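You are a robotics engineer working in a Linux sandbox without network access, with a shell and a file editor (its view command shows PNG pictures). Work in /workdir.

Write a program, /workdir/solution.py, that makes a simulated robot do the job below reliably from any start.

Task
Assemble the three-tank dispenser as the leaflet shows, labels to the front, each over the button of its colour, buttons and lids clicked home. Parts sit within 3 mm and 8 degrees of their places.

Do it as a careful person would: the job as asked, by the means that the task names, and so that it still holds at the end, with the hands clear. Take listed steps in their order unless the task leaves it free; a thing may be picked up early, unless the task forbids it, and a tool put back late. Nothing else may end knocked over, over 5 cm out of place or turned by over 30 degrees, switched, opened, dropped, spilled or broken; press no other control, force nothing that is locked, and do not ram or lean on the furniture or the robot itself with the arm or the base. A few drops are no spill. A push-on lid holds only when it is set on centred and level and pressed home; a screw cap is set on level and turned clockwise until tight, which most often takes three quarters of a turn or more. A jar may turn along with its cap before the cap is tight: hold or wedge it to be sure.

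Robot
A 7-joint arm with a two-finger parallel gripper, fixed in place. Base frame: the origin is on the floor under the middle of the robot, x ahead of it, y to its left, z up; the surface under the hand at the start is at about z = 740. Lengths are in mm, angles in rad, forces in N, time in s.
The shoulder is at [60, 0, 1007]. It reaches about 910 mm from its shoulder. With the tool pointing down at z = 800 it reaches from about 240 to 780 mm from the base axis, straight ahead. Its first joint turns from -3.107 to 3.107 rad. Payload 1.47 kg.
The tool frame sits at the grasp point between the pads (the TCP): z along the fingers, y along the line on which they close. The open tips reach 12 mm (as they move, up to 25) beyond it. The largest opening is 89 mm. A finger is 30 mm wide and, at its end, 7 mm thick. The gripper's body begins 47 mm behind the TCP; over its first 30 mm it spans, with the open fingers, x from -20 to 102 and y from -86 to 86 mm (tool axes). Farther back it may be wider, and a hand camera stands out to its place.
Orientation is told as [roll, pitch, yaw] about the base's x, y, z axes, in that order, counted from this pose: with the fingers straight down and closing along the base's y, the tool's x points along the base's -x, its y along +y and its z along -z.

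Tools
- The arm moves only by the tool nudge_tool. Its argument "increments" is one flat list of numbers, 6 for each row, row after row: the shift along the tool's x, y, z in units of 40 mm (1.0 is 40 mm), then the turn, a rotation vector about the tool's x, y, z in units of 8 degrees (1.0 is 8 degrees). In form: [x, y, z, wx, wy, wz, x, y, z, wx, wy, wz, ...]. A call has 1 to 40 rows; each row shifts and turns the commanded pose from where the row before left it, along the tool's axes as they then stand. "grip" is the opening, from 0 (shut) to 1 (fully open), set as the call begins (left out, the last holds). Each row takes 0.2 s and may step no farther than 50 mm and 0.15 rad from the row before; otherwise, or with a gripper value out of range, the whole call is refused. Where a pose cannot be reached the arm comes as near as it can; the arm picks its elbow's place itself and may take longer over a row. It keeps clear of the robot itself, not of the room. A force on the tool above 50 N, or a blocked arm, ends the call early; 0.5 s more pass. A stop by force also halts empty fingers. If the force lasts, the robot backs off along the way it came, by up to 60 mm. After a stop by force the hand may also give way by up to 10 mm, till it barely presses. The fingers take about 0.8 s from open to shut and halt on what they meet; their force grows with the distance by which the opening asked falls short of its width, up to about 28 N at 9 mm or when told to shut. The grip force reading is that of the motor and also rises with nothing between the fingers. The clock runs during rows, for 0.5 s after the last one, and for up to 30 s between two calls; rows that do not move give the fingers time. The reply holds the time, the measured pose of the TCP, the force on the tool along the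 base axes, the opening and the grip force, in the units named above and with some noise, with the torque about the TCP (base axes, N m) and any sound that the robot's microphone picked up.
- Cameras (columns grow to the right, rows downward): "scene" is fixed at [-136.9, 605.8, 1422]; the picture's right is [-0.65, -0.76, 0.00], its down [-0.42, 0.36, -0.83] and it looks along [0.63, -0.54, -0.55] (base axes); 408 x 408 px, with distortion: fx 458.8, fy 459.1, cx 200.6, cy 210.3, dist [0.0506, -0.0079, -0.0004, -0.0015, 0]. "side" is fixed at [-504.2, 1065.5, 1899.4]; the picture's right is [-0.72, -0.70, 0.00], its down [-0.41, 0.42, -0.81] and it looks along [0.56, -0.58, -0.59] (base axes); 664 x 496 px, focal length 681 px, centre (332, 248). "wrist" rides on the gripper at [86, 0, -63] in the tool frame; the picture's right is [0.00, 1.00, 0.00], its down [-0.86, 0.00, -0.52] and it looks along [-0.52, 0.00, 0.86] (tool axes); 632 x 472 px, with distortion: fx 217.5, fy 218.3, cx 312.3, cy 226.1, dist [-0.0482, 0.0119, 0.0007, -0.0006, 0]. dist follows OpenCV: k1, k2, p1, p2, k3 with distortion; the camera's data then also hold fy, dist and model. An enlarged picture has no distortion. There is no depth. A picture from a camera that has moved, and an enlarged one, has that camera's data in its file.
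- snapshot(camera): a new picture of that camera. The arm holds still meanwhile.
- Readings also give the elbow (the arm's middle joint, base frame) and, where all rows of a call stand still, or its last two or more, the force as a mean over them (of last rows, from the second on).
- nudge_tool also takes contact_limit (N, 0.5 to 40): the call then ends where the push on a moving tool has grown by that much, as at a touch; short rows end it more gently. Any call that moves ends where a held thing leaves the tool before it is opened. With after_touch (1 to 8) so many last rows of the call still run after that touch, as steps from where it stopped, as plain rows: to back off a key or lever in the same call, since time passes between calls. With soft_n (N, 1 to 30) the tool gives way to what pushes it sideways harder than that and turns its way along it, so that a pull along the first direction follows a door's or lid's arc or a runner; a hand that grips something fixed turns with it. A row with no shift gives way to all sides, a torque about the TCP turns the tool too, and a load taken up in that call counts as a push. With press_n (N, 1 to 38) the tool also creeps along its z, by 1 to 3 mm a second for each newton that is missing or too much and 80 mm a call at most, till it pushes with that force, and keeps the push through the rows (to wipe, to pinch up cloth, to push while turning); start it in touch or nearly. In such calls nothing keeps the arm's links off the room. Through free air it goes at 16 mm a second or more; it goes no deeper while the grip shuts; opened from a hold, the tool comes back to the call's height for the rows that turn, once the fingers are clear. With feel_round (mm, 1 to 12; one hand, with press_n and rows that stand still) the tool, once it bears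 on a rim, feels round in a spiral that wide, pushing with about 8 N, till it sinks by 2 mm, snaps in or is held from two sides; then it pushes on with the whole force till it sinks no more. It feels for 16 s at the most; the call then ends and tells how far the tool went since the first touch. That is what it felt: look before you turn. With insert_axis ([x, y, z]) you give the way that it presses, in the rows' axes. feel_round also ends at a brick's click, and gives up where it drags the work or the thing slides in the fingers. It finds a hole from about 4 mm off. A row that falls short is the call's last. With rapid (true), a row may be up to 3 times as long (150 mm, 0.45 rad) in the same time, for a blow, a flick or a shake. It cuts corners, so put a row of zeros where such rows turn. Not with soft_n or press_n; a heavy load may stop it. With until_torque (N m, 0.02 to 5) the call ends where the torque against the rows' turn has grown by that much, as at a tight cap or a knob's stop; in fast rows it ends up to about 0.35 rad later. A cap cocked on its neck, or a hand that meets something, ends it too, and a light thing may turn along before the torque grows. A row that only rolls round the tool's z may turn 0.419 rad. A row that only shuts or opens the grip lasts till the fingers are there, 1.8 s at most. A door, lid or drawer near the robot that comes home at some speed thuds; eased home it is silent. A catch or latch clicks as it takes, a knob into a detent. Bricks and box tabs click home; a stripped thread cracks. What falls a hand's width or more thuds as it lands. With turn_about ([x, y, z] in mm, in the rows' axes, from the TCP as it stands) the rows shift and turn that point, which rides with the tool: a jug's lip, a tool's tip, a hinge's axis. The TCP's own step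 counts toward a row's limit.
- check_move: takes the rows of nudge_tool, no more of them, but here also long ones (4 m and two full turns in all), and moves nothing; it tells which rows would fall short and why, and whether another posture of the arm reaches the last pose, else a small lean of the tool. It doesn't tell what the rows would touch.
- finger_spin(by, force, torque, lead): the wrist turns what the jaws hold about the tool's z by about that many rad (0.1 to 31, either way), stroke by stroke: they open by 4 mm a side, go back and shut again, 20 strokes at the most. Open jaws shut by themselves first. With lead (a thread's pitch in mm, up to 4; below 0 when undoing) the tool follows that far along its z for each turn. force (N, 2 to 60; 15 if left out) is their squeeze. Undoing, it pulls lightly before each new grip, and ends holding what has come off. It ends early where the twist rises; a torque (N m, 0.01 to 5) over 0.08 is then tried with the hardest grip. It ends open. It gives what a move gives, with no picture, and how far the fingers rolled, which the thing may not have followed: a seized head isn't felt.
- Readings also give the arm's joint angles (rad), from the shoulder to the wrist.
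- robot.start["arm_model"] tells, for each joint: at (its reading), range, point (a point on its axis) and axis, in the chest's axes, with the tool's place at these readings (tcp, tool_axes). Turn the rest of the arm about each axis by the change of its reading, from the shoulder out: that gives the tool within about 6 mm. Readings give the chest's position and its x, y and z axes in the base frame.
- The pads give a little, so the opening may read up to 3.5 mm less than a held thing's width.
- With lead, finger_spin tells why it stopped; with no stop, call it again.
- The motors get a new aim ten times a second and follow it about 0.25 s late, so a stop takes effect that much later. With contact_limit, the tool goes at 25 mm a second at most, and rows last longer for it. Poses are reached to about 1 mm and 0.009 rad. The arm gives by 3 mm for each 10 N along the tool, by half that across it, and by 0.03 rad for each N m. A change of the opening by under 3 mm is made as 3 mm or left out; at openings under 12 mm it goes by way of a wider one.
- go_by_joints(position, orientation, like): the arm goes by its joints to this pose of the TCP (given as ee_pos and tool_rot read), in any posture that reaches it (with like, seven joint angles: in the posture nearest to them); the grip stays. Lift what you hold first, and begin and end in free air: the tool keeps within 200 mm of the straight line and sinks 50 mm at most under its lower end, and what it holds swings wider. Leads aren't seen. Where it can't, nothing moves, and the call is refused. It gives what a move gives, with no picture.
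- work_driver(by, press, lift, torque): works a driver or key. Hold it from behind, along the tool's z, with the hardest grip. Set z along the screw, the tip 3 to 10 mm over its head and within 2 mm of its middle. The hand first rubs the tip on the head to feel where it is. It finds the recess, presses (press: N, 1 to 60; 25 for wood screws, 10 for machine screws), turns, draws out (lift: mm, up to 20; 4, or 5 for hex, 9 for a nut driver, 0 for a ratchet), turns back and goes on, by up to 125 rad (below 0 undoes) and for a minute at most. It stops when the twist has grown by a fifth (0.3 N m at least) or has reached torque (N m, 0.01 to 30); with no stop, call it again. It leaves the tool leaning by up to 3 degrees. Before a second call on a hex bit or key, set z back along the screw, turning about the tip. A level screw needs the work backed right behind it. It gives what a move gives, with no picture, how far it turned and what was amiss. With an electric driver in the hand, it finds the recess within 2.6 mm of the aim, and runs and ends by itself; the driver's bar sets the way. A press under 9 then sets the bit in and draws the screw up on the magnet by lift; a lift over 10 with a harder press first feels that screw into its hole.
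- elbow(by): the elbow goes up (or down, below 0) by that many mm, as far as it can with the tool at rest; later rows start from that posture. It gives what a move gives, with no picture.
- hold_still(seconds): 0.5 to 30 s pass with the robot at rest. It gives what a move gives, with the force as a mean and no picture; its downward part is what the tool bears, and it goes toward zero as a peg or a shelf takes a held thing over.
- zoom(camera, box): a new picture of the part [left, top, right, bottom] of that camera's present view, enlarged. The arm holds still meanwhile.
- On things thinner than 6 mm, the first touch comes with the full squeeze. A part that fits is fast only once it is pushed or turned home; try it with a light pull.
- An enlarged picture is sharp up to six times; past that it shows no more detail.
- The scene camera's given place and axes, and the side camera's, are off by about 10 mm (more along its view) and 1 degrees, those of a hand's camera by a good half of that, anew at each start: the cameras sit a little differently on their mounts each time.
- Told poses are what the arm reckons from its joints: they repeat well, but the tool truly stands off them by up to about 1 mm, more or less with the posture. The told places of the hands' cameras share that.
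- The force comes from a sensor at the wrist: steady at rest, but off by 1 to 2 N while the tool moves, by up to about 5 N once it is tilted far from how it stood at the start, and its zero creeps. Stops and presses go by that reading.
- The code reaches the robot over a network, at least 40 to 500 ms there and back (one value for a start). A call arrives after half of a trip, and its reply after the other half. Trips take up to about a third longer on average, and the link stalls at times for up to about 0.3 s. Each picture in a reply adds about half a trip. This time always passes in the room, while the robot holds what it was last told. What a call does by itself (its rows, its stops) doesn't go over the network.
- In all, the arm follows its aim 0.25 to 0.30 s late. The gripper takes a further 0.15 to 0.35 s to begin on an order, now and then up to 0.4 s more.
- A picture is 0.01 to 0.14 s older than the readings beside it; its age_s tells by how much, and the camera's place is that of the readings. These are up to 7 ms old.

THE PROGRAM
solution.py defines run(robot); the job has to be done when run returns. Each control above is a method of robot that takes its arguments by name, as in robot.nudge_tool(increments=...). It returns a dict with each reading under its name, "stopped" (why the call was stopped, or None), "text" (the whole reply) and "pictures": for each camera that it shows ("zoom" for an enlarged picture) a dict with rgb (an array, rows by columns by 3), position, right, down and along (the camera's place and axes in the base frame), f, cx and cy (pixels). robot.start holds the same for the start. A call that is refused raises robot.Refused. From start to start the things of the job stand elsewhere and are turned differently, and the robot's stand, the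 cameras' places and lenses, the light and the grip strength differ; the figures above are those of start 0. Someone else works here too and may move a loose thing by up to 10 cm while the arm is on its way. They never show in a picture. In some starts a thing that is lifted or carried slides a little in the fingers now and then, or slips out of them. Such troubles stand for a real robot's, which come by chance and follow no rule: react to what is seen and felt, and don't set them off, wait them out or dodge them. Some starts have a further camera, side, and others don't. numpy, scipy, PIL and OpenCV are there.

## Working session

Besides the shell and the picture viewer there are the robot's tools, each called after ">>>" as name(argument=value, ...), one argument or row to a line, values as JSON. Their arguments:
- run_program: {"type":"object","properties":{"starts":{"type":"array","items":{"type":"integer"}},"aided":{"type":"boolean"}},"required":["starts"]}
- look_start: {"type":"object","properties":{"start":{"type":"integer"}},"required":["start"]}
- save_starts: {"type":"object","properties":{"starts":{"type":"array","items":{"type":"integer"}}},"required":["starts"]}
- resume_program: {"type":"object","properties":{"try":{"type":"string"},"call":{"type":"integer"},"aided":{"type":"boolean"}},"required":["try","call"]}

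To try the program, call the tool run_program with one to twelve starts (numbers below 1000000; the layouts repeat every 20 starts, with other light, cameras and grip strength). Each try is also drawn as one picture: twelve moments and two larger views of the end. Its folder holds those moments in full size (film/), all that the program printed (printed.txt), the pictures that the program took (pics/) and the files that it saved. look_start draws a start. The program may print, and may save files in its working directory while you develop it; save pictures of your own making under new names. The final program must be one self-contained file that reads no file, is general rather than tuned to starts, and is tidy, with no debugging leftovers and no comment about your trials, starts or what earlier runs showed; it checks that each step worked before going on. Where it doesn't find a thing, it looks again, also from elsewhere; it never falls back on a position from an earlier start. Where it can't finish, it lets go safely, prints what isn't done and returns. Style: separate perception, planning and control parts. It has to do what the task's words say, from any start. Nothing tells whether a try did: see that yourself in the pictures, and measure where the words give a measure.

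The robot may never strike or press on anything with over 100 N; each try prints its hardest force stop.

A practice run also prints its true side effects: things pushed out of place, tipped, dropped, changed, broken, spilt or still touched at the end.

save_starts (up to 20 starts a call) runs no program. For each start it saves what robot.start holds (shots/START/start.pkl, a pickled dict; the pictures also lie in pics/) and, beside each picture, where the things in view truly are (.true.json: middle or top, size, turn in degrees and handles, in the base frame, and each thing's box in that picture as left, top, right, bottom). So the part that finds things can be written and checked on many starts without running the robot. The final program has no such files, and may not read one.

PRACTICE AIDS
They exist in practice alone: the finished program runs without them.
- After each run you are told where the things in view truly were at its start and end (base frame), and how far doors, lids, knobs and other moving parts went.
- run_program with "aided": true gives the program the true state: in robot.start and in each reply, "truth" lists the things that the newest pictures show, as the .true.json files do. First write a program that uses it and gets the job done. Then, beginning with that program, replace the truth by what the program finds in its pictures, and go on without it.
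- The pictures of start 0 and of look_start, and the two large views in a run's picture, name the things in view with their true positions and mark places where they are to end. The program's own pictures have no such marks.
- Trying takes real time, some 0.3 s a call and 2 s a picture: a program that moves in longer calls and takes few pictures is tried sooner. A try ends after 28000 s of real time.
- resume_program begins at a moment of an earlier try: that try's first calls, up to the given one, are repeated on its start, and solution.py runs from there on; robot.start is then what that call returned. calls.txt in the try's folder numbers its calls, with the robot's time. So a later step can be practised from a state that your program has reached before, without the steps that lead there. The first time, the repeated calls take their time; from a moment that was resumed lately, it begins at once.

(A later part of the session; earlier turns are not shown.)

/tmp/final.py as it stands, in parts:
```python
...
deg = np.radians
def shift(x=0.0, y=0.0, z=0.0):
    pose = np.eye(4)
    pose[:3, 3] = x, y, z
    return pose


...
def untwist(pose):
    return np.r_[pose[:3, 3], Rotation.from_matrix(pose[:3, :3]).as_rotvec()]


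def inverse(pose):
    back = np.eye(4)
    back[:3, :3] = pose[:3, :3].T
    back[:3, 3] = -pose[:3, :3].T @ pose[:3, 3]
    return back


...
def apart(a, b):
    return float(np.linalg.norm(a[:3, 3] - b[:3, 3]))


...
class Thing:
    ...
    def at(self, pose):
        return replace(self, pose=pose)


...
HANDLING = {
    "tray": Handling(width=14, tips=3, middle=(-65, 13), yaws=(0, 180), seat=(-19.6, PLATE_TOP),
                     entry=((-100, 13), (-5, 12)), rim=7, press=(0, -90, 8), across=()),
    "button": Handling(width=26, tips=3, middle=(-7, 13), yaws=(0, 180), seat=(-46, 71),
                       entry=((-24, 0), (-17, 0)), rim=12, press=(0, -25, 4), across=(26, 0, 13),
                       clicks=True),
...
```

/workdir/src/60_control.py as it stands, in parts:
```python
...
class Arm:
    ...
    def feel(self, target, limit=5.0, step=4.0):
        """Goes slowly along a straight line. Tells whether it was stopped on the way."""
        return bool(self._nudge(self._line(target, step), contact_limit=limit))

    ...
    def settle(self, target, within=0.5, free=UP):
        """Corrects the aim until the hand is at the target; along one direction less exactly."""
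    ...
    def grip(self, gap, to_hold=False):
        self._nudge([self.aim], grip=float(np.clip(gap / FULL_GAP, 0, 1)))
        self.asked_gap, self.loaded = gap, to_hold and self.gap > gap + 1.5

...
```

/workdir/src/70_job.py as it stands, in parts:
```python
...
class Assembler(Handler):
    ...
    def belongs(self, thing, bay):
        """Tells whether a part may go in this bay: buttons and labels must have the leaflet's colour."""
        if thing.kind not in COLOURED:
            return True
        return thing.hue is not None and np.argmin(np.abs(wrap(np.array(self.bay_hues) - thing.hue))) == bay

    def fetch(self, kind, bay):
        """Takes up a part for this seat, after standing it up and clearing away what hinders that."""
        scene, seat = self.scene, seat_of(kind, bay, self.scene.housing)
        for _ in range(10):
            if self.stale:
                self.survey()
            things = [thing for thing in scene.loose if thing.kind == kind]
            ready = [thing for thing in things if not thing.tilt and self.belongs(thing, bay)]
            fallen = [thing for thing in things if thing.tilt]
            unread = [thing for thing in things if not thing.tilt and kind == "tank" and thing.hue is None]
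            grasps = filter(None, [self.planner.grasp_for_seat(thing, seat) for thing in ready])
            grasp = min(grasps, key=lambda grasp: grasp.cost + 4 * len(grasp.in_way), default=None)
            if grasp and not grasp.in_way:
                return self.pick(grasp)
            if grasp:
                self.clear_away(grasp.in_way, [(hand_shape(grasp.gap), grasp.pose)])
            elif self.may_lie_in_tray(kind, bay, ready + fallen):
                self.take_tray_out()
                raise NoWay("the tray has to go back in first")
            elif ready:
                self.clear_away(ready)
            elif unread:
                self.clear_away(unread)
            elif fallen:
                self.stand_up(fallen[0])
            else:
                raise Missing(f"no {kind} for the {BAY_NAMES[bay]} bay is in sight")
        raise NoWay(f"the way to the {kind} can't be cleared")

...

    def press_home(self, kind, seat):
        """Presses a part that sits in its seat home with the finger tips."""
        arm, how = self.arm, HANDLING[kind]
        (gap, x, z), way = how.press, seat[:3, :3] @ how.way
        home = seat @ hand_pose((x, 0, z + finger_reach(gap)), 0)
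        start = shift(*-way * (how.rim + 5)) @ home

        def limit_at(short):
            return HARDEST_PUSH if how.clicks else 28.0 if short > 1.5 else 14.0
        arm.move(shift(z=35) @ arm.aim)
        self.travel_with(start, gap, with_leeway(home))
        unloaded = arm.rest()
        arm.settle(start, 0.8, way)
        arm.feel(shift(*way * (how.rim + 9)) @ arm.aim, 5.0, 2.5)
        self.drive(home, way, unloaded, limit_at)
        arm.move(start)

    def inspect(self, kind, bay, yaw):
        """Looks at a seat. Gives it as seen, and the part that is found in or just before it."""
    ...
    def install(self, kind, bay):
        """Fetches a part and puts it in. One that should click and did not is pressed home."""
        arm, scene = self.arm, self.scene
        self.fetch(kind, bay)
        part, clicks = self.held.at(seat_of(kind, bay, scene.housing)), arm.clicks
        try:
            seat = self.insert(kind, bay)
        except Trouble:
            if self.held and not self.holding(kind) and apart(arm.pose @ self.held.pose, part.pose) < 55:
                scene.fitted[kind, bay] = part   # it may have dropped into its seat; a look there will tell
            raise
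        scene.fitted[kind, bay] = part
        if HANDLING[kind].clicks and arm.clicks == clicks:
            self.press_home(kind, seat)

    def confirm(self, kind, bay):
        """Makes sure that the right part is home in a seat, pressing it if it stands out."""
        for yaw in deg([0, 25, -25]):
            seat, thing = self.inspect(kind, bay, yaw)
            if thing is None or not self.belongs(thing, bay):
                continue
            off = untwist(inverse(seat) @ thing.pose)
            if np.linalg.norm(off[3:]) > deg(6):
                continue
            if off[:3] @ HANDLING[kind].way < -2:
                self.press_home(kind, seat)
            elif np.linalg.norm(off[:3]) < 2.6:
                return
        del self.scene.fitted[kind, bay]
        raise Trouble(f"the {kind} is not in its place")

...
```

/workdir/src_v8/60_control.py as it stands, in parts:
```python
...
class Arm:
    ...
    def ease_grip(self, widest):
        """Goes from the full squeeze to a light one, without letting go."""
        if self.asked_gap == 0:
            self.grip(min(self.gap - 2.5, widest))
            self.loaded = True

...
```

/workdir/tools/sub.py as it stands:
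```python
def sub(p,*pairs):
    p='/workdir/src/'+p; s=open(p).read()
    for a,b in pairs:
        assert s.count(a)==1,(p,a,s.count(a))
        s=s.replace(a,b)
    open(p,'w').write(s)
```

```bash
cd /workdir && diff -r src_v8 src; cat src/00_head.py src/60_control.py
```

```text
diff -r src_v8/40_scene.py src/40_scene.py
213a214
>             found = [thing for thing in found if thing and (kind != "tank" or thing.match > 0.5)]
243c244
<         for thing in sorted(filter(None, found), key=lambda thing: 0.05 * bool(thing.tilt) - thing.match):
---
>         for thing in sorted(found, key=lambda thing: 0.05 * bool(thing.tilt) - thing.match):
diff -r src_v8/50_planning.py src/50_planning.py
8a9
> SWING_ROOM = 80.0    # how far the hand keeps from everything when the arm changes its posture
88,90c89,91
<         """Postures with the upper arm and the tool upright, high over the table."""
<         return [np.array([bearing + aside, 0, 0, bend, 0, np.pi - bend, np.clip(now[6], -1.6, 1.6)])
<                 for bend in (1.85, 1.5) for aside in (0.35, 0.6, 0.0, 0.85)]
---
>         """Postures with the upper arm and the tool upright, so high that a swing clears the dispenser."""
>         return [np.array([bearing + aside, 0, 0, 1.5, 0, np.pi - 1.5, np.clip(now[6], -1.6, 1.6)])
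>                 for aside in (0.35, 0.6, 0.0, 0.85)]
308a310
>     shut: float = 0.0   # the opening asked to grip it; a rubber ring is held lightly, to stay round
326c328
<                      entry=((0, 33), (0, 23)), rim=18, press=(17, 0, 8), across=(32, 0, 4)),
---
>                      entry=((0, 33), (0, 23)), rim=18, press=(17, 0, 8), across=(32, 0, 4), shut=26.5),
453c455
<     def room_at(self, pose, gap):
---
>     def room_at(self, pose, gap, limit=40.0):
456c458
<         return Obstacles(placed).clearance(apply(pose, hand_points(gap)), 40.0)
---
>         return Obstacles(placed).clearance(apply(pose, hand_points(gap)), limit)
587c589
<         for goal in kinematics.plain_postures(heading(scene.table.axes), now) * 10:
---
>         for goal in kinematics.plain_postures(heading(scene.table.axes), now) * 20:
diff -r src_v8/60_control.py src/60_control.py
135c135
<     def grip(self, gap):
---
>     def grip(self, gap, to_hold=False):
137,143c137
<         self.asked_gap, self.loaded = gap, gap == 0 and self.gap > 2
< 
<     def ease_grip(self, widest):
<         """Goes from the full squeeze to a light one, without letting go."""
<         if self.asked_gap == 0:
<             self.grip(min(self.gap - 2.5, widest))
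<             self.loaded = True
---
>         self.asked_gap, self.loaded = gap, to_hold and self.gap > gap + 1.5
diff -r src_v8/65_worker.py src/65_worker.py
48c48
<         """Brings the arm back to its plain posture, at a place where that hardly moves the hand."""
---
>         """Brings the arm back to its plain posture, at a place where the hand has room to swing."""
53c53
<             if self.planner.room_at(pose, arm.gap) >= 40 and self.glide(pose):
---
>             if self.planner.room_at(pose, arm.gap, SWING_ROOM) >= SWING_ROOM and self.glide(pose):
diff -r src_v8/70_job.py src/70_job.py
51c51
<         arm.grip(0)
---
>         arm.grip(HANDLING[thing.kind].shut, to_hold=True)
168c168
< THREADED = 4.0        # how far over its seat a ring is let go
---
> THREADED = 8.0        # how far over its seat a ring is let go
299,300c299,300
<         A squeezed ring springs out of the fingers if it is forced. So the grip is eased, and the push is
<         light until the pin shows by spreading the fingers, or the aim has been measured again.
---
>         A ring springs out of the fingers if it is forced. So the push is light until the pin shows by
>         spreading the fingers, or the aim has been measured again.
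306,307c306
<         arm.ease_grip(self.width - 5.5)
<         eased = arm.gap
---
>         before = arm.gap
315c314
<             if force > (13 if again or arm.gap > eased + 1 else 6):
---
>             if force > (13 if again or arm.gap > before + 0.7 else 6):
343c342
<             arm.settle(start, 0.6, way)
---
>             arm.settle(start, 0.4 if kind == "ring" else 0.6, way)
464a464,465
>                 if self.failures[step] >= 2 and step not in self.scene.fitted:
>                     self.done.discard((RESTS_ON.get(step[0]), step[1]))   # the part below may be at fault
471c472
<         self.done = {(kind, bay) for kind, bay in self.done if kind in RESTS_ON.values()}
---
>         self.done = {(RESTS_ON[kind], bay) for kind, bay in self.done if kind in RESTS_ON}
"""Assembles the three-tank dispenser: tray, buttons, valves, seal rings, tanks and lids.

The wrist camera surveys the table, and the known shapes of the housing, the leaflet and the parts
are fitted to the edges in its pictures. Each part is then gripped, measured in the fingers, guided
in by touch and looked at in its seat. A step that goes wrong is tried again after a new survey.

Parts of this file: geometry and shapes, perception, planning, control, and the job itself.
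Lengths are in mm, angles in rad, forces in N. Poses are 4 x 4 matrices in the base frame.
"""
import contextlib
import copy
import functools
import itertools
from dataclasses import dataclass, field, replace

import cv2
import numpy as np
from scipy import ndimage
from scipy.spatial import ConvexHull
from scipy.spatial.transform import Rotation


# ======================================================================================
# Control: the arm and its camera
# ======================================================================================

class Trouble(Exception):
    """A step did not go as planned."""


class NoWay(Trouble):
    """The arm can't get to a pose."""


class Missing(Trouble):
    """A part is nowhere to be found."""


# What can end a step: a trouble, or numbers that go wrong on a picture with nothing to fit in it.
MISHAPS = (Trouble, ValueError, LookupError, ArithmeticError, RuntimeError, cv2.error)


class Arm:
    """Moves the hand, and keeps track of the pose that it was last told to take."""

    def __init__(self, robot):
        self.robot, self.clicks, self.loaded, self.asked_gap = robot, 0, False, FULL_GAP
        self._read(robot.start)
        self.aim = self.pose.copy()

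    def _read(self, reply):
        self.gap, self.angles = reply["finger_gap"], np.array(reply["joint angles"])
        self.force, self.moment = np.array(reply.get("mean force", reply["force"])), np.array(reply["moment"])
        self.pose = shift(*reply["ee_pos"])
        self.pose[:3, :3] = Rotation.from_euler("xyz", reply["tool_rot"]).as_matrix()
        self.pose = self.pose @ FINGERS_DOWN
        self.clicks += any(word in str(reply.get("heard", "")) for word in ("snap", "click"))

    def _call(self, control, aim, **arguments):
        """Runs a control that should end at the aim. Gives the reason if it ended early."""
        try:
            reply = getattr(self.robot, control)(**arguments)
        except self.robot.Refused as refusal:
            raise NoWay(str(refusal)) from refusal
        self._read(reply)
        short = "out of reach" in reply["text"]
        self.aim = self.pose.copy() if reply["stopped"] or short else aim.copy()
        if short:
            raise NoWay("the arm fell short of its aim")
        return reply["stopped"]

    def _rows(self, poses):
        steps = [untwist(inverse(a) @ b) for a, b in zip([self.aim, *poses], poses)]
        return (np.array(steps) / np.repeat([40.0, deg(8)], 3)).ravel().tolist()

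    def _nudge(self, poses, **options):
        for first in range(0, len(poses), 40):
            some = poses[first:first + 40]
            stopped = self._call("nudge_tool", some[-1], increments=self._rows(some), **options)
            if stopped:
                return stopped
        return None

    def _line(self, target, step):
        angle = np.linalg.norm(untwist(inverse(self.aim) @ target)[3:])
        count = int(max(apart(self.aim, target) / step, angle / 0.1)) + 1
        return [between(self.aim, target, (k + 1) / count) for k in range(count)]

    @property
    def wrist_flipped(self):
        """Tells whether the wrist is bent over backward, where it soon runs out of range."""
        return self.angles[5] < -0.7 or abs(self.angles[4]) > 2

    def reaches(self, course, then=()):
        """Tells whether the arm, as it stands, can follow a course and then go to some more poses."""
        some = course[::-(len(course) // (40 - len(then)) + 1)][::-1] + list(then)
        try:
            return "every row is in reach" in self.robot.check_move(increments=self._rows(some))["text"]
        except self.robot.Refused:
            return False

    def follow(self, poses):
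        stopped = self._nudge(poses)
        if stopped:
            raise Trouble(stopped)

    def move(self, target, step=20.0, rest=0):
        """Goes along a straight line, and stands still for some rows."""
        for _ in range(3):
            stopped = self._nudge(self._line(target, step) + [target] * rest)
            if not stopped:
                return
            tips_came_off = "left the tool" in stopped and not self.loaded   # off what they had pressed
            if not tips_came_off:
                break
        raise Trouble(stopped)

    def feel(self, target, limit=5.0, step=4.0):
        """Goes slowly along a straight line. Tells whether it was stopped on the way."""
        return bool(self._nudge(self._line(target, step), contact_limit=limit))

    def approach(self, target):
        """Goes slowly to a pose that should be free."""
        if self.feel(target, 6.0, 8.0):
            raise Trouble("the hand met something on its way")

    def settle(self, target, within=0.5, free=UP):
        """Corrects the aim until the hand is at the target; along one direction less exactly."""
        for _ in range(3):
            error = untwist(inverse(self.pose) @ target)
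            off = self.pose[:3, :3] @ error[:3]
            if np.linalg.norm(off - 0.5 * free * (off @ free)) < within and np.linalg.norm(error[3:]) < 0.013:
                break
            self.move(self.aim @ twist(error * (1.0 if np.linalg.norm(off) > 2 else 0.6)))

    def push(self, way, step, unloaded):
        """Pushes on by a step and gives way to side forces. Gives the force against the way."""
        load = self.force - unloaded
        side = load - way * (load @ way)
        self.move(shift(*way * step + (0.2 * side).clip(-1.5, 1.5)) @ self.aim, rest=2)
        return -(self.force - unloaded) @ way

    def feel_round(self, way):
        """Feels round for the opening with what the hand holds."""
        self._nudge([self.aim] * 2, press_n=10, feel_round=4, insert_axis=(way @ self.aim[:3, :3]).tolist())
        self.aim = self.pose.copy()

    def relax(self, unloaded):
        """Eases off until the hand hardly bears on anything."""
        for _ in range(5):
            load = self.force - unloaded
            if np.linalg.norm(load) < 4:
                break
            self.move(between(self.aim, self.pose, 0.8) if np.linalg.norm(load) > 10
                      else shift(*0.25 * load) @ self.aim, rest=2)

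    def grip(self, gap, to_hold=False):
        self._nudge([self.aim], grip=float(np.clip(gap / FULL_GAP, 0, 1)))
        self.asked_gap, self.loaded = gap, to_hold and self.gap > gap + 1.5

    def rest(self):
        """Stands still and gives the force. Stops leave the aim in doubt: a free hand tells it anew."""
        self._nudge([self.aim] * 2)
        if np.linalg.norm(self.force) < 6 and apart(self.aim, self.pose) > 1.5:
            LOG("  resync", (self.pose - self.aim)[:3, 3])
            self.aim = self.pose.copy()
        return self.force

    def swing(self, pose, posture):
        """Goes to a pose by the joints. The shoulder only turns along while the elbow is out to one side."""
        if abs(self.angles[1]) < 0.2 and abs(self.angles[0] - posture[0]) > 0.6:
            self._call("elbow", self.aim, by=-30)
        angles = Rotation.from_matrix((pose @ FINGERS_DOWN)[:3, :3]).as_euler("xyz")
        stopped = self._call("go_by_joints", pose, position=pose[:3, 3].tolist(),
                             orientation=angles.tolist(), like=posture.tolist())
        if stopped:
            raise Trouble(stopped)


class Camera:
    """Takes the wrist camera's pictures."""

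    def __init__(self, arm):
        self.arm, self.rig = arm, Rig()
        self.lens = arm.robot.start["pictures"]["wrist"]
        self.size = np.array(self.lens["rgb"].shape[1::-1])

    def view(self, picture):
        return View(picture, self.rig, self.arm.pose, self.arm.gap)

    def whole(self):
        return self.view(self.arm.robot.snapshot(camera="wrist")["pictures"]["wrist"])

    def part(self, middle, times):
        """A picture that is enlarged so many times about a pixel."""
        half = self.size / 2 / np.clip(times, 1, 6)
        middle = np.clip(middle, half, self.size - half)
        corners = np.r_[middle - half, middle + half].round().astype(int)
        return self.view(self.arm.robot.zoom(camera="wrist", box=corners.tolist())["pictures"]["zoom"])

    def halves(self):
        """Two enlarged pictures of what the gripper leaves in sight."""
        return [self.part(self.size * (x, 0.37), 2) for x in (0.26, 0.74)]

    def close(self, points, margin=8.0):
        """An enlarged picture that holds these points, with a margin in mm."""
        local = apply(inverse(self.arm.pose @ self.rig.place @ self.rig.mount), points)
        depth = local[:, 2:].clip(40)
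        flat = (local[:, :2] / depth).clip(-1.5, 1.5)
        flat *= 1 + self.lens["dist"][0] * (flat ** 2).sum(1, keepdims=True)
        low, high = (flat - margin / depth).min(0), (flat + margin / depth).max(0)
        middle = (low + high) / 2 * self.lens["f"] + (self.lens["cx"], self.lens["cy"])
        return self.part(middle, (self.size / (high - low) / self.lens["f"]).min())
```

```bash
cd /workdir && nproc && for d in $(ls -d runs/* | tail -42); do f=$(ls -tr $d/pics 2>/dev/null | head -1); echo "$d $(stat -c %y $d/calls.txt | cut -c12-19) firstpic $(stat -c %y $d/pics/$f 2>/dev/null| cut -c12-19) calls $(wc -l < $d/calls.txt) pics $(ls $d/pics | grep -c png)"; done; ls runs | tail -30
```

```text
2
runs/045_start57 00:00:00 firstpic 00:00:00 calls 657 pics 156
runs/046_start52 00:00:00 firstpic 00:00:00 calls 376 pics 1
runs/047_start52 00:00:00 firstpic 00:00:00 calls 377 pics 1
runs/048_start52 00:00:00 firstpic 00:00:00 calls 372 pics 1
runs/049_start52 00:00:00 firstpic 00:00:00 calls 395 pics 10
runs/050_start52 00:00:00 firstpic 00:00:00 calls 495 pics 24
runs/051_start42 00:00:00 firstpic 00:00:00 calls 415 pics 39
runs/052_start58 00:00:00 firstpic 00:00:00 calls 583 pics 132
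runs/052_start59 00:00:00 firstpic 00:00:00 calls 587 pics 131
runs/052_start60 00:00:00 firstpic 00:00:00 calls 674 pics 154
runs/052_start61 00:00:00 firstpic 00:00:00 calls 708 pics 169
runs/052_start62 00:00:00 firstpic 00:00:00 calls 607 pics 139
runs/052_start63 00:00:00 firstpic 00:00:00 calls 739 pics 181
runs/053_start64 00:00:00 firstpic 00:00:00 calls 714 pics 162
runs/053_start65 00:00:00 firstpic 00:00:00 calls 827 pics 210
runs/053_start66 00:00:00 firstpic 00:00:00 calls 3227 pics 1020
runs/053_start67 00:00:00 firstpic 00:00:00 calls 589 pics 131
runs/053_start69 00:00:00 firstpic 00:00:00 calls 1233 pics 350
runs/053_start72 00:00:00 firstpic 00:00:00 calls 589 pics 131
runs/054_start21 00:00:00 firstpic 00:00:00 calls 160 pics 3
runs/054_start26 00:00:00 firstpic 00:00:00 calls 161 pics 3
runs/054_start31 00:00:00 firstpic 00:00:00 calls 166 pics 3
runs/055_start66 00:00:00 firstpic 00:00:00 calls 158 pics 24
runs/056_start66 00:00:00 firstpic 00:00:00 calls 652 pics 23
runs/057_start66 00:00:00 firstpic 00:00:00 calls 530 pics 2
runs/058_start66 00:00:00 firstpic 00:00:00 calls 412 pics 1
runs/059_start66 00:00:00 firstpic 00:00:00 calls 237 pics 2
runs/060_start66 00:00:00 firstpic  calls 408 pics 0
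runs/061_start66 00:00:00 firstpic  calls 408 pics 0
runs/062_start66 00:00:00 firstpic 00:00:00 calls 60 pics 16
runs/063_start66 00:00:00 firstpic 00:00:00 calls 671 pics 10
runs/064_start66 00:00:00 firstpic  calls 69 pics 0
runs/065_start66 00:00:00 firstpic 00:00:00 calls 163 pics 13
runs/066_start66 00:00:00 firstpic 00:00:00 calls 299 pics 21
runs/067_start66 00:00:00 firstpic 00:00:00 calls 100 pics 6
runs/068_start68 00:00:00 firstpic 00:00:00 calls 553 pics 126
runs/068_start70 00:00:00 firstpic 00:00:00 calls 621 pics 137
runs/068_start71 00:00:00 firstpic 00:00:00 calls 607 pics 135
runs/068_start73 00:00:00 firstpic 00:00:00 calls 636 pics 136
runs/068_start74 00:00:00 firstpic 00:00:00 calls 695 pics 155
runs/068_start75 00:00:00 firstpic 00:00:00 calls 2555 pics 671
runs/069_start75 00:00:00 firstpic 00:00:00 calls 348 pics 2
052_start63
053_start64
053_start65
053_start66
053_start67
053_start69
053_start72
054_start21
054_start26
054_start31
055_start66
056_start66
057_start66
058_start66
059_start66
060_start66
061_start66
062_start66
063_start66
064_start66
065_start66
066_start66
067_start66
068_start68
068_start70
068_start71
068_start73
068_start74
068_start75
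069_start75ls: cannot access 'runs/060_start66/pics': No such file or directory
ls: cannot access 'runs/061_start66/pics': No such file or directory
ls: cannot access 'runs/064_start66/pics': No such file or directory
```

```bash
cd /workdir && sed -n 295,345p src/50_planning.py; sed -n 290,322p src_v8/70_job.py; cat tools/sub.py
```

```text
@dataclass(frozen=True)
class Handling:
    """How a kind of part is held and put in. Places are in the part's or the housing's axes."""
    width: float     # between the pads
    tips: float      # height of the lowest finger corner over the part's base
    middle: tuple    # x and z of the point at which the pads bear
    yaws: tuple      # the hand's possible turns about the part, in degrees
    seat: tuple      # x and z of the part's place in the housing
    entry: tuple     # x and z from the seat: two free stops on the way in
    rim: float       # how far before the seat a part that misses is stopped
    press: tuple     # the opening, and x and z of the finger tips, for pressing it home
    across: tuple    # the width, and x and z of the pads, for taking it when it has fallen over
    clicks: bool = False
    shut: float = 0.0   # the opening asked to grip it; a rubber ring is held lightly, to stay round

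    @property
    def way(self):
        """The direction in which the part goes home at last."""
        return np.array([1.0, 0.0, 0.0]) if self.entry[-1][0] else -UP


ANY_YAW = tuple(range(-165, 181, 15))
HANDLING = {
    "tray": Handling(width=14, tips=3, middle=(-65, 13), yaws=(0, 180), seat=(-19.6, PLATE_TOP),
                     entry=((-100, 13), (-5, 12)), rim=7, press=(0, -90, 8), across=()),
    "button": Handling(width=26, tips=3, middle=(-7, 13), yaws=(0, 180), seat=(-46, 71),
                       entry=((-24, 0), (-17, 0)), rim=12, press=(0, -25, 4), across=(26, 0, 13),
                       clicks=True),
    "valve": Handling(width=12, tips=43, middle=(0, 51), yaws=ANY_YAW, seat=(0, 68),
                      entry=((0, 50), (0, 35)), rim=30, press=(0, 0, 60), across=(36, 0, 36)),
    "ring": Handling(width=32, tips=1, middle=(0, 4), yaws=ANY_YAW, seat=(0, 110),
                     entry=((0, 33), (0, 23)), rim=18, press=(17, 0, 8), across=(32, 0, 4), shut=26.5),
    "tank": Handling(width=50, tips=65, middle=(0, 77), yaws=(0, 90, -90, 180), seat=(0, 118),
                     entry=((0, 37), (0, 15)), rim=10, press=(39, 0, 90), across=(50, 0, 65)),
    "lid": Handling(width=17.5, tips=12, middle=(0, 19), yaws=ANY_YAW, seat=(0, 201),
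                    entry=((0, 22), (0, 12)), rim=7, press=(0, 0, 25), across=(51, 0, 9), clicks=True)}
BUTTON_LENGTHWISE = replace(HANDLING["button"], width=32, middle=(6, 13), yaws=(90, -90))


def seat_of(kind, bay, housing):
    x, z = HANDLING[kind].seat
    return housing @ shift(x, BAY_Y[bay], z)


def way_in(kind, seat):
    """A part's poses on its way in: hovering, just before the seat, and home."""
    return [seat @ shift(x, 0, z) for x, z in HANDLING[kind].entry] + [seat]


                return True
            arm.move(shift(z=-1.5) @ arm.aim, rest=2)
            high = shift(*-np.sign((arm.moment - unloaded) @ seat[:3, 0]) * 0.8 * seat[:3, 1]) @ high
            arm.move(high)
        return False

    def thread_ring(self, home, unloaded, again):
        """Lowers the ring down its pin, from where it slides home by itself. Tells whether it is on.

        A squeezed ring springs out of the fingers if it is forced. So the grip is eased, and the push is
        light until the pin shows by spreading the fingers, or the aim has been measured again.
        """
        arm = self.arm

        def short():
            return (arm.pose - home)[2, 3]
        arm.ease_grip(self.width - 5.5)
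        eased = arm.gap
        LOG("  eased", arm.asked_gap, arm.gap)
        arm.feel(shift(z=THREADED - short()) @ arm.aim, 3.0, 1.5)
        LOG("  felt", (arm.pose - home)[:3, 3], arm.gap, arm.force - unloaded)
        for _ in range(14):
            if short() < THREADED + 3.5 or not self.holding("ring"):
                break
            force = arm.push(-UP, 1.5 if short() > 14 else 3.0, unloaded)
            if force > (13 if again or arm.gap > eased + 1 else 6):
                break
        arm.relax(unloaded)
        LOG("  threaded", (arm.pose - home)[:3, 3], arm.gap)
        return short() < 13

    def push_in(self, kind, home, way, unloaded, feel_round=False):
        """Pushes the held part into its seat. Tells whether it got well in."""
def sub(p,*pairs):
    p='/workdir/src/'+p; s=open(p).read()
    for a,b in pairs:
        assert s.count(a)==1,(p,a,s.count(a))
        s=s.replace(a,b)
    open(p,'w').write(s)
```

```bash
cd /workdir && cp src_v8/60_control.py src/60_control.py && cat > /tmp/mk5.py <<'EOF'
exec(open('/workdir/tools/sub.py').read())
sub('50_planning.py',
 ('    shut: float = 0.0   # the opening asked to grip it; a rubber ring is held lightly, to stay round\n',''),
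 (', across=(32, 0, 4), shut=26.5),',', across=(32, 0, 4)),'))
sub('70_job.py',
 ('arm.grip(HANDLING[thing.kind].shut, to_hold=True)','arm.grip(0)'),
 ('THREADED = 8.0 ','THREADED = 4.0 '),
 ('''        A ring springs out of the fingers if it is forced. So the push is light until the pin shows by
        spreading the fingers, or the aim has been measured again.
''','''        A squeezed ring springs out of the fingers if it is forced. So the grip is eased, and the push is
        light until the pin shows by spreading the fingers, or the aim has been measured again.
'''),
 ('        before = arm.gap\n','        arm.ease_grip(self.width - 5.5)\n        eased = arm.gap\n'),
 ('arm.gap > before + 0.7','arm.gap > eased + 1'),
 ('arm.settle(start, 0.4 if kind == "ring" else 0.6, way)','arm.settle(start, 0.6, way)'),
 ('''        """Takes up a part for this seat, after standing it up and clearing away what hinders that."""
''','''        """Takes up a part for this seat, after standing it up and clearing away what hinders that.

        A part that is found in the seat is left there.
        """
'''),
 ('''            fallen = [thing for thing in things if thing.tilt]
''','''            seated = [thing for thing in ready if apart(thing.pose, seat) < 3]
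            if seated:
                scene.loose = [thing for thing in scene.loose if thing not in seated]
                scene.fitted[kind, bay] = seated[0].at(seat)
                return None
            fallen = [thing for thing in things if thing.tilt]
'''),
 ('''        self.fetch(kind, bay)
        part, clicks''','''        self.fetch(kind, bay)
        if (kind, bay) in scene.fitted:
            return
        part, clicks'''),
 ('''    def press_home(self, kind, seat):''','''    def press_home(self, kind, seat, firm=28.0):'''),
 ('''        start = shift(*-way * (how.rim + 5)) @ home
''','''        run_up = how.rim + (12 if kind == "ring" else 5)
        start = shift(*-way * run_up) @ home
'''),
 ('HARDEST_PUSH if how.clicks else 28.0 if short > 1.5 else 14.0','HARDEST_PUSH if how.clicks else firm if short > 1.5 else firm / 2'),
 ('arm.feel(shift(*way * (how.rim + 9)) @ arm.aim, 5.0, 2.5)','arm.feel(shift(*way * (run_up + 4)) @ arm.aim, 5.0, 2.5)'),
 ('''        for yaw in deg([0, 25, -25]):
            seat, thing = self.inspect(kind, bay, yaw)
            if thing is None or not self.belongs(thing, bay):
                continue
            off = untwist(inverse(seat) @ thing.pose)
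            if np.linalg.norm(off[3:]) > deg(6):
                continue
            if off[:3] @ HANDLING[kind].way < -2:
''','''        for look, yaw in enumerate(deg([0, 25, -25])):
            seat, thing = self.inspect(kind, bay, yaw)
            off = untwist(inverse(seat) @ thing.pose) if thing and self.belongs(thing, bay) else None
            if off is None or np.linalg.norm(off[3:]) > deg(6):
                if kind == "ring" and look == 1:   # it may hang askew on its pin
                    self.press_home(kind, seat, firm=9.0)
            elif off[:3] @ HANDLING[kind].way < -2:
'''))
EOF
python3 /tmp/mk5.py && python3 tools/final.py && cp solution.py /tmp/final.py && python3 /tmp/u.py; awk 'length>110' solution.py; python3 -c "import solution; print('ok')"; grep -n -B1 -A22 '^class Thing' solution.py; grep -n -A3 '^def apart' solution.py; diff /tmp/final_v3.py solution.py; cp solution.py /tmp/final_v5.py; cp -r src src_v10
```

```text
unused def run
undefined set()
unused attrs set()
ok
864-@dataclass(eq=False)
865:class Thing:
866-    """A part: its pose, its colour if that matters, the tilt at which it rests and how well it was seen."""
867-    kind: str
868-    pose: np.ndarray
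869-    hue: float = None
870-    tilt: int = 0
871-    match: float = 0.0
872-
873-    @property
874-    def placed(self):
875-        return OPEN_TRAY if self.kind == "tray" else SHAPES[self.kind], self.pose
876-
877-    @property
878-    def corners(self):
879-        return apply(self.pose, corners_of(SHAPES[self.kind]))
880-
881-    @property
882-    def ground(self):
883-        """Axes on the surface under it."""
884-        return self.pose @ inverse(resting(self.kind, self.tilt))
885-
886-    def at(self, pose):
887-        return replace(self, pose=pose)
82:def apart(a, b):
83-    return float(np.linalg.norm(a[:3, 3] - b[:3, 3]))
84-
85-
824a825
>             found = [thing for thing in found if thing and (kind != "tank" or thing.match > 0.5)]
854c855
<         for thing in sorted(filter(None, found), key=lambda thing: 0.05 * bool(thing.tilt) - thing.match):
---
>         for thing in sorted(found, key=lambda thing: 0.05 * bool(thing.tilt) - thing.match):
1064a1066
> SWING_ROOM = 80.0    # how far the hand keeps from everything when the arm changes its posture
1144,1146c1146,1148
<         """Postures with the upper arm and the tool upright, high over the table."""
<         return [np.array([bearing + aside, 0, 0, bend, 0, np.pi - bend, np.clip(now[6], -1.6, 1.6)])
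<                 for bend in (1.85, 1.5) for aside in (0.35, 0.6, 0.0, 0.85)]
---
>         """Postures with the upper arm and the tool upright, so high that a swing clears the dispenser."""
>         return [np.array([bearing + aside, 0, 0, 1.5, 0, np.pi - 1.5, np.clip(now[6], -1.6, 1.6)])
>                 for aside in (0.35, 0.6, 0.0, 0.85)]
1509c1511
<     def room_at(self, pose, gap):
---
>     def room_at(self, pose, gap, limit=40.0):
1512c1514
<         return Obstacles(placed).clearance(apply(pose, hand_points(gap)), 40.0)
---
>         return Obstacles(placed).clearance(apply(pose, hand_points(gap)), limit)
1643c1645
<         for goal in kinematics.plain_postures(heading(scene.table.axes), now) * 10:
---
>         for goal in kinematics.plain_postures(heading(scene.table.axes), now) * 20:
1912c1914
<         """Brings the arm back to its plain posture, at a place where that hardly moves the hand."""
---
>         """Brings the arm back to its plain posture, at a place where the hand has room to swing."""
1917c1919
<             if self.planner.room_at(pose, arm.gap) >= 40 and self.glide(pose):
---
>             if self.planner.room_at(pose, arm.gap, SWING_ROOM) >= SWING_ROOM and self.glide(pose):
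2298c2300,2303
<         """Takes up a part for this seat, after standing it up and clearing away what hinders that."""
---
>         """Takes up a part for this seat, after standing it up and clearing away what hinders that.
> 
>         A part that is found in the seat is left there.
>         """
2304a2310,2314
>             seated = [thing for thing in ready if apart(thing.pose, seat) < 3]
>             if seated:
>                 scene.loose = [thing for thing in scene.loose if thing not in seated]
>                 scene.fitted[kind, bay] = seated[0].at(seat)
>                 return None
2474c2484
<     def press_home(self, kind, seat):
---
>     def press_home(self, kind, seat, firm=28.0):
2479c2489,2490
<         start = shift(*-way * (how.rim + 5)) @ home
---
>         run_up = how.rim + (12 if kind == "ring" else 5)
>         start = shift(*-way * run_up) @ home
2482c2493
<             return HARDEST_PUSH if how.clicks else 28.0 if short > 1.5 else 14.0
---
>             return HARDEST_PUSH if how.clicks else firm if short > 1.5 else firm / 2
2487c2498
<         arm.feel(shift(*way * (how.rim + 9)) @ arm.aim, 5.0, 2.5)
---
>         arm.feel(shift(*way * (run_up + 4)) @ arm.aim, 5.0, 2.5)
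2516a2528,2529
>         if (kind, bay) in scene.fitted:
>             return
2530c2543
<         for yaw in deg([0, 25, -25]):
---
>         for look, yaw in enumerate(deg([0, 25, -25])):
2532,2537c2545,2549
<             if thing is None or not self.belongs(thing, bay):
<                 continue
<             off = untwist(inverse(seat) @ thing.pose)
<             if np.linalg.norm(off[3:]) > deg(6):
<                 continue
<             if off[:3] @ HANDLING[kind].way < -2:
---
>             off = untwist(inverse(seat) @ thing.pose) if thing and self.belongs(thing, bay) else None
>             if off is None or np.linalg.norm(off[3:]) > deg(6):
>                 if kind == "ring" and look == 1:   # it may hang askew on its pin
>                     self.press_home(kind, seat, firm=9.0)
>             elif off[:3] @ HANDLING[kind].way < -2:
2562a2575,2576
>                 if self.failures[step] >= 2 and step not in self.scene.fitted:
>                     self.done.discard((RESTS_ON.get(step[0]), step[1]))   # the part below may be at fault
2569c2583
<         self.done = {(kind, bay) for kind, bay in self.done if kind in RESTS_ON.values()}
---
>         self.done = {(RESTS_ON[kind], bay) for kind, bay in self.done if kind in RESTS_ON}
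```

>>> run_program(
  starts=[76,77,78,79,80,81],
)

```text
start 76: the program ran to its end; ended at 1085 s after 614 calls; force stops 0; side effects: none; picture: runs/070_start76/film.png
truly, at the start (base frame, mm): drip tray middle [389.0, 219.0, 752.0], turned 75.0 degrees; valve middle [400.0, -70.0, 770.0], turned 39.0 degrees; seal ring middle [641.0, -99.0, 744.0], turned 151.0 degrees; green label tank middle [588.0, 210.0, 785.0], turned -75.0 degrees; valve middle [644.0, -189.0, 770.0], turned -55.0 degrees; seal ring middle [598.0, -10.0, 744.0], turned 151.0 degrees; yellow label tank middle [627.0, 91.0, 785.0], turned -94.0 degrees; valve middle [492.0, -401.0, 770.0], turned -118.0 degrees; seal ring middle [624.0, 292.0, 744.0], turned -103.0 degrees; pink label tank middle [552.0, 296.0, 785.0], turned 130.0 degrees; green push button middle [384.0, -431.0, 753.0], turned -87.0 degrees; tank lid middle [355.0, -190.0, 752.0], turned 21.0 degrees; yellow push button middle [309.0, -424.0, 753.0], turned -85.0 degrees; tank lid middle [388.0, -362.0, 752.0], turned -117.0 degrees; pink push button middle [387.0, -263.0, 753.0], turned -80.0 degrees; tank lid middle [344.0, -534.0, 752.0], turned 16.0 degrees
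truly, at the end (base frame, mm): drip tray middle [466.0, -105.0, 757.0], turned -90.0 degrees; valve middle [500.0, -26.0, 838.0], turned -34.0 degrees; seal ring middle [501.0, -185.0, 854.0], turned 91.0 degrees; green label tank middle [501.0, -26.0, 903.0], turned -90.0 degrees; valve middle [501.0, -185.0, 838.0], turned -11.0 degrees; seal ring middle [500.0, -105.0, 854.0], turned -76.0 degrees; yellow label tank middle [501.0, -105.0, 903.0], turned -90.0 degrees; valve middle [500.0, -105.0, 838.0], turned -120.0 degrees; seal ring middle [501.0, -26.0, 854.0], turned -135.0 degrees; pink label tank middle [501.0, -185.0, 903.0], turned -90.0 degrees; green push button middle [460.0, -25.0, 824.0], turned -90.0 degrees; tank lid middle [501.0, -26.0, 954.0], turned 90.0 degrees; yellow push button middle [460.0, -105.0, 824.0], turned -90.0 degrees; tank lid middle [501.0, -185.0, 954.0], turned -90.0 degrees; pink push button middle [460.0, -185.0, 824.0], turned -90.0 degrees; tank lid middle [501.0, -105.0, 954.0], turned 0.0 degrees
The dispenser is assembled.

start 77: the program ran to its end; ended at 1061 s after 607 calls; force stops 0; side effects: none; picture: runs/070_start77/film.png
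truly, at the start (base frame, mm): drip tray middle [599.0, -45.0, 752.0], turned -119.0 degrees; valve middle [497.0, -463.0, 770.0], turned 161.0 degrees; seal ring middle [372.0, -523.0, 744.0], turned -140.0 degrees; green label tank middle [643.0, -217.0, 785.0], turned -133.0 degrees; valve middle [15.0, -694.0, 770.0], turned 145.0 degrees; seal ring middle [400.0, -113.0, 744.0], turned -143.0 degrees; yellow label tank middle [551.0, -317.0, 785.0], turned -174.0 degrees; valve middle [105.0, -646.0, 770.0], turned -60.0 degrees; seal ring middle [527.0, -399.0, 744.0], turned 139.0 degrees; pink label tank middle [773.0, -143.0, 785.0], turned 110.0 degrees; green push button middle [59.0, -481.0, 753.0], turned -122.0 degrees; tank lid middle [189.0, -489.0, 752.0], turned -173.0 degrees; yellow push button middle [39.0, -547.0, 753.0], turned -126.0 degrees; tank lid middle [162.0, -577.0, 752.0], turned -131.0 degrees; pink push button middle [146.0, -371.0, 753.0], turned -125.0 degrees; tank lid middle [-9.0, -591.0, 752.0], turned 147.0 degrees
truly, at the end (base frame, mm): drip tray middle [361.0, -369.0, 757.0], turned -135.0 degrees; valve middle [329.0, -449.0, 838.0], turned 100.0 degrees; seal ring middle [329.0, -450.0, 854.0], turned -141.0 degrees; green label tank middle [443.0, -335.0, 903.0], turned -135.0 degrees; valve middle [385.0, -393.0, 838.0], turned 160.0 degrees; seal ring middle [442.0, -335.0, 854.0], turned -120.0 degrees; yellow label tank middle [386.0, -393.0, 903.0], turned -135.0 degrees; valve middle [442.0, -335.0, 838.0], turned 16.0 degrees; seal ring middle [385.0, -393.0, 854.0], turned -178.0 degrees; pink label tank middle [329.0, -449.0, 903.0], turned -135.0 degrees; green push button middle [414.0, -307.0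, 824.0], turned -135.0 degrees; tank lid middle [329.0, -449.0, 954.0], turned 135.0 degrees; yellow push button middle [357.0, -364.0, 824.0], turned -135.0 degrees; tank lid middle [386.0, -393.0, 954.0], turned -135.0 degrees; pink push button middle [300.0, -421.0, 824.0], turned -135.0 degrees; tank lid middle [443.0, -335.0, 954.0], turned -135.0 degrees
The dispenser is assembled.

start 78: the program ran to its end; ended at 1321 s after 816 calls; force stops 0; side effects: none; picture: runs/070_start78/film.png
truly, at the start (base frame, mm): drip tray middle [387.0, 162.0, 752.0], turned 75.0 degrees; valve middle [564.0, -427.0, 770.0], turned 55.0 degrees; seal ring middle [691.0, 5.0, 744.0], turned -24.0 degrees; green label tank middle [686.0, 144.0, 785.0], turned -73.0 degrees; valve middle [656.0, -159.0, 770.0], turned -137.0 degrees; seal ring middle [461.0, 349.0, 744.0], turned 87.0 degrees; yellow label tank middle [523.0, 138.0, 785.0], turned -65.0 degrees; valve middle [533.0, -562.0, 770.0], turned 36.0 degrees; seal ring middle [696.0, 212.0, 744.0], turned 18.0 degrees; pink label tank middle [549.0, 271.0, 785.0], turned -65.0 degrees; green push button middle [419.0, -247.0, 753.0], turned -95.0 degrees; tank lid middle [398.0, -176.0, 752.0], turned -126.0 degrees; yellow push button middle [374.0, -367.0, 753.0], turned -55.0 degrees; tank lid middle [492.0, -294.0, 752.0], turned -73.0 degrees; pink push button middle [405.0, -297.0, 753.0], turned -68.0 degrees; tank lid middle [433.0, -478.0, 752.0], turned -54.0 degrees
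truly, at the end (base frame, mm): drip tray middle [516.0, -105.0, 757.0], turned -90.0 degrees; valve middle [551.0, -26.0, 838.0], turned 55.0 degrees; seal ring middle [551.0, -106.0, 854.0], turned 7.0 degrees; green label tank middle [551.0, -26.0, 903.0], turned -90.0 degrees; valve middle [551.0, -106.0, 838.0], turned -16.0 degrees; seal ring middle [551.0, -26.0, 854.0], turned 15.0 degrees; yellow label tank middle [551.0, -106.0, 903.0], turned -90.0 degrees; valve middle [551.0, -185.0, 838.0], turned -8.0 degrees; seal ring middle [551.0, -186.0, 854.0], turned 74.0 degrees; pink label tank middle [551.0, -186.0, 903.0], turned -90.0 degrees; green push button middle [510.0, -25.0, 824.0], turned -90.0 degrees; tank lid middle [551.0, -26.0, 954.0], turned 180.0 degrees; yellow push button middle [510.0, -105.0, 824.0], turned -90.0 degrees; tank lid middle [551.0, -106.0, 954.0], turned -90.0 degrees; pink push button middle [510.0, -185.0, 824.0], turned -90.0 degrees; tank lid middle [551.0, -186.0, 954.0], turned -90.0 degrees
The dispenser is assembled.

start 79: the program ran to its end; ended at 943 s after 603 calls; force stops 0; side effects: none; picture: runs/070_start79/film.png
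truly, at the start (base frame, mm): drip tray middle [499.0, -22.0, 752.0], turned 52.0 degrees; valve middle [334.0, -178.0, 770.0], turned -108.0 degrees; seal ring middle [460.0, -401.0, 744.0], turned 140.0 degrees; green label tank middle [675.0, -236.0, 785.0], turned -128.0 degrees; valve middle [173.0, -539.0, 770.0], turned 100.0 degrees; seal ring middle [639.0, -91.0, 744.0], turned -26.0 degrees; yellow label tank middle [500.0, -199.0, 785.0], turned -136.0 degrees; valve middle [411.0, -463.0, 770.0], turned -86.0 degrees; seal ring middle [716.0, -71.0, 744.0], turned 66.0 degrees; pink label tank middle [736.0, -165.0, 785.0], turned -11.0 degrees; green push button middle [73.0, -385.0, 753.0], turned -121.0 degrees; tank lid middle [218.0, -408.0, 752.0], turned -132.0 degrees; yellow push button middle [27.0, -416.0, 753.0], turned -106.0 degrees; tank lid middle [137.0, -468.0, 752.0], turned -112.0 degrees; pink push button middle [161.0, -371.0, 753.0], turned -123.0 degrees; tank lid middle [33.0, -545.0, 752.0], turned -71.0 degrees
truly, at the end (base frame, mm): drip tray middle [362.0, -298.0, 757.0], turned -135.0 degrees; valve middle [385.0, -322.0, 838.0], turned 169.0 degrees; seal ring middle [328.0, -378.0, 854.0], turned 20.0 degrees; green label tank middle [442.0, -266.0, 903.0], turned -135.0 degrees; valve middle [442.0, -265.0, 838.0], turned 169.0 degrees; seal ring middle [443.0, -265.0, 854.0], turned -29.0 degrees; yellow label tank middle [385.0, -322.0, 903.0], turned -135.0 degrees; valve middle [328.0, -379.0, 838.0], turned -146.0 degrees; seal ring middle [385.0, -322.0, 854.0], turned 66.0 degrees; pink label tank middle [328.0, -379.0, 903.0], turned -135.0 degrees; green push button middle [414.0, -237.0, 824.0],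 turned -135.0 degrees; tank lid middle [328.0, -379.0, 954.0], turned -135.0 degrees; yellow push button middle [357.0, -293.0, 824.0], turned -135.0 degrees; tank lid middle [442.0, -266.0, 954.0], turned -46.0 degrees; pink push button middle [300.0, -350.0, 824.0], turned -135.0 degrees; tank lid middle [385.0, -322.0, 954.0], turned 45.0 degrees
The dispenser is assembled.

start 80: the program ran to its end; ended at 847 s after 623 calls; force stops 0; side effects: none; picture: runs/070_start80/film.png
truly, at the start (base frame, mm): drip tray middle [389.0, 252.0, 752.0], turned -90.0 degrees; valve middle [565.0, -281.0, 770.0], turned -42.0 degrees; seal ring middle [609.0, 182.0, 744.0], turned -131.0 degrees; green label tank middle [624.0, 259.0, 785.0], turned -110.0 degrees; valve middle [444.0, -61.0, 770.0], turned -110.0 degrees; seal ring middle [650.0, 98.0, 744.0], turned -12.0 degrees; yellow label tank middle [508.0, 134.0, 785.0], turned -65.0 degrees; valve middle [359.0, -106.0, 770.0], turned 175.0 degrees; seal ring middle [433.0, 106.0, 744.0], turned 165.0 degrees; pink label tank middle [541.0, 374.0, 785.0], turned -121.0 degrees; green push button middle [387.0, -326.0, 753.0], turned -69.0 degrees; tank lid middle [385.0, -176.0, 752.0], turned -136.0 degrees; yellow push button middle [443.0, -314.0, 753.0], turned -86.0 degrees; tank lid middle [492.0, -243.0, 752.0], turned -107.0 degrees; pink push button middle [422.0, -248.0, 753.0], turned -103.0 degrees; tank lid middle [439.0, -430.0, 752.0], turned 105.0 degrees
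truly, at the end (base frame, mm): drip tray middle [516.0, -56.0, 757.0], turned -90.0 degrees; valve middle [550.0, 25.0, 838.0], turned 17.0 degrees; seal ring middle [550.0, -136.0, 854.0], turned 125.0 degrees; green label tank middle [550.0, 25.0, 903.0], turned -90.0 degrees; valve middle [550.0, -55.0, 838.0], turned 158.0 degrees; seal ring middle [551.0, -54.0, 854.0], turned -105.0 degrees; yellow label tank middle [550.0, -55.0, 903.0], turned -90.0 degrees; valve middle [550.0, -136.0, 838.0], turned 25.0 degrees; seal ring middle [550.0, 25.0, 854.0], turned 165.0 degrees; pink label tank middle [551.0, -136.0, 903.0], turned -90.0 degrees; green push button middle [510.0, 25.0, 824.0], turned -90.0 degrees; tank lid middle [550.0, -55.0, 954.0], turned 180.0 degrees; yellow push button middle [510.0, -55.0, 824.0], turned -90.0 degrees; tank lid middle [551.0, -136.0, 954.0], turned -180.0 degrees; pink push button middle [510.0, -135.0, 824.0], turned -90.0 degrees; tank lid middle [550.0, 25.0, 954.0], turned -180.0 degrees
The dispenser is assembled.

start 81: the program ran to its end; ended at 919 s after 593 calls; force stops 0; side effects: none; picture: runs/070_start81/film.png
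truly, at the start (base frame, mm): drip tray middle [465.0, 166.0, 752.0], turned -123.0 degrees; valve middle [486.0, -112.0, 770.0], turned 154.0 degrees; seal ring middle [740.0, 1.0, 744.0], turned 137.0 degrees; green label tank middle [661.0, 223.0, 785.0], turned -108.0 degrees; valve middle [619.0, -279.0, 770.0], turned 161.0 degrees; seal ring middle [729.0, 81.0, 744.0], turned 6.0 degrees; yellow label tank middle [618.0, 123.0, 785.0], turned -77.0 degrees; valve middle [678.0, -90.0, 770.0], turned -132.0 degrees; seal ring middle [523.0, 344.0, 744.0], turned -175.0 degrees; pink label tank middle [596.0, 339.0, 785.0], turned 62.0 degrees; green push button middle [465.0, -384.0, 753.0], turned -86.0 degrees; tank lid middle [498.0, -238.0, 752.0], turned -98.0 degrees; yellow push button middle [388.0, -316.0, 753.0], turned -85.0 degrees; tank lid middle [529.0, -337.0, 752.0], turned -104.0 degrees; pink push button middle [428.0, -257.0, 753.0], turned -66.0 degrees; tank lid middle [559.0, -420.0, 752.0], turned -118.0 degrees
truly, at the end (base frame, mm): drip tray middle [566.0, -55.0, 757.0], turned -90.0 degrees; valve middle [601.0, 25.0, 838.0], turned -56.0 degrees; seal ring middle [601.0, -135.0, 854.0], turned 75.0 degrees; green label tank middle [601.0, 25.0, 903.0], turned -90.0 degrees; valve middle [600.0, -55.0, 838.0], turned 146.0 degrees; seal ring middle [600.0, -55.0, 854.0], turned -53.0 degrees; yellow label tank middle [601.0, -55.0, 903.0], turned -90.0 degrees; valve middle [600.0, -136.0, 838.0], turned -132.0 degrees; seal ring middle [601.0, 25.0, 854.0], turned -174.0 degrees; pink label tank middle [601.0, -136.0, 903.0], turned -91.0 degrees; green push button middle [560.0, 25.0, 824.0], turned -90.0 degrees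; tank lid middle [601.0, -55.0, 954.0], turned -90.0 degrees; yellow push button middle [560.0, -55.0, 824.0], turned -90.0 degrees; tank lid middle [601.0, 25.0, 954.0], turned 0.0 degrees; pink push button middle [560.0, -135.0, 824.0], turned -90.0 degrees; tank lid middle [601.0, -136.0, 954.0], turned 179.0 degrees
The dispenser is assembled.
```

```bash
cd /workdir && cmp solution.py /tmp/final_v5.py && python3 -c "
from PIL import Image
ims=[Image.open(f'runs/070_start{s}/film.png') for s in range(76,82)]
print(ims[0].size)
"; ls runs/070_start76/film
```

```text
(1280, 1000)
00_0s.png
01_45s.png
02_92s.png
03_121s.png
04_180s.png
05_253s.png
06_356s.png
07_490s.png
08_686s.png
09_804s.png
10_942s.png
11_1085s.png
```

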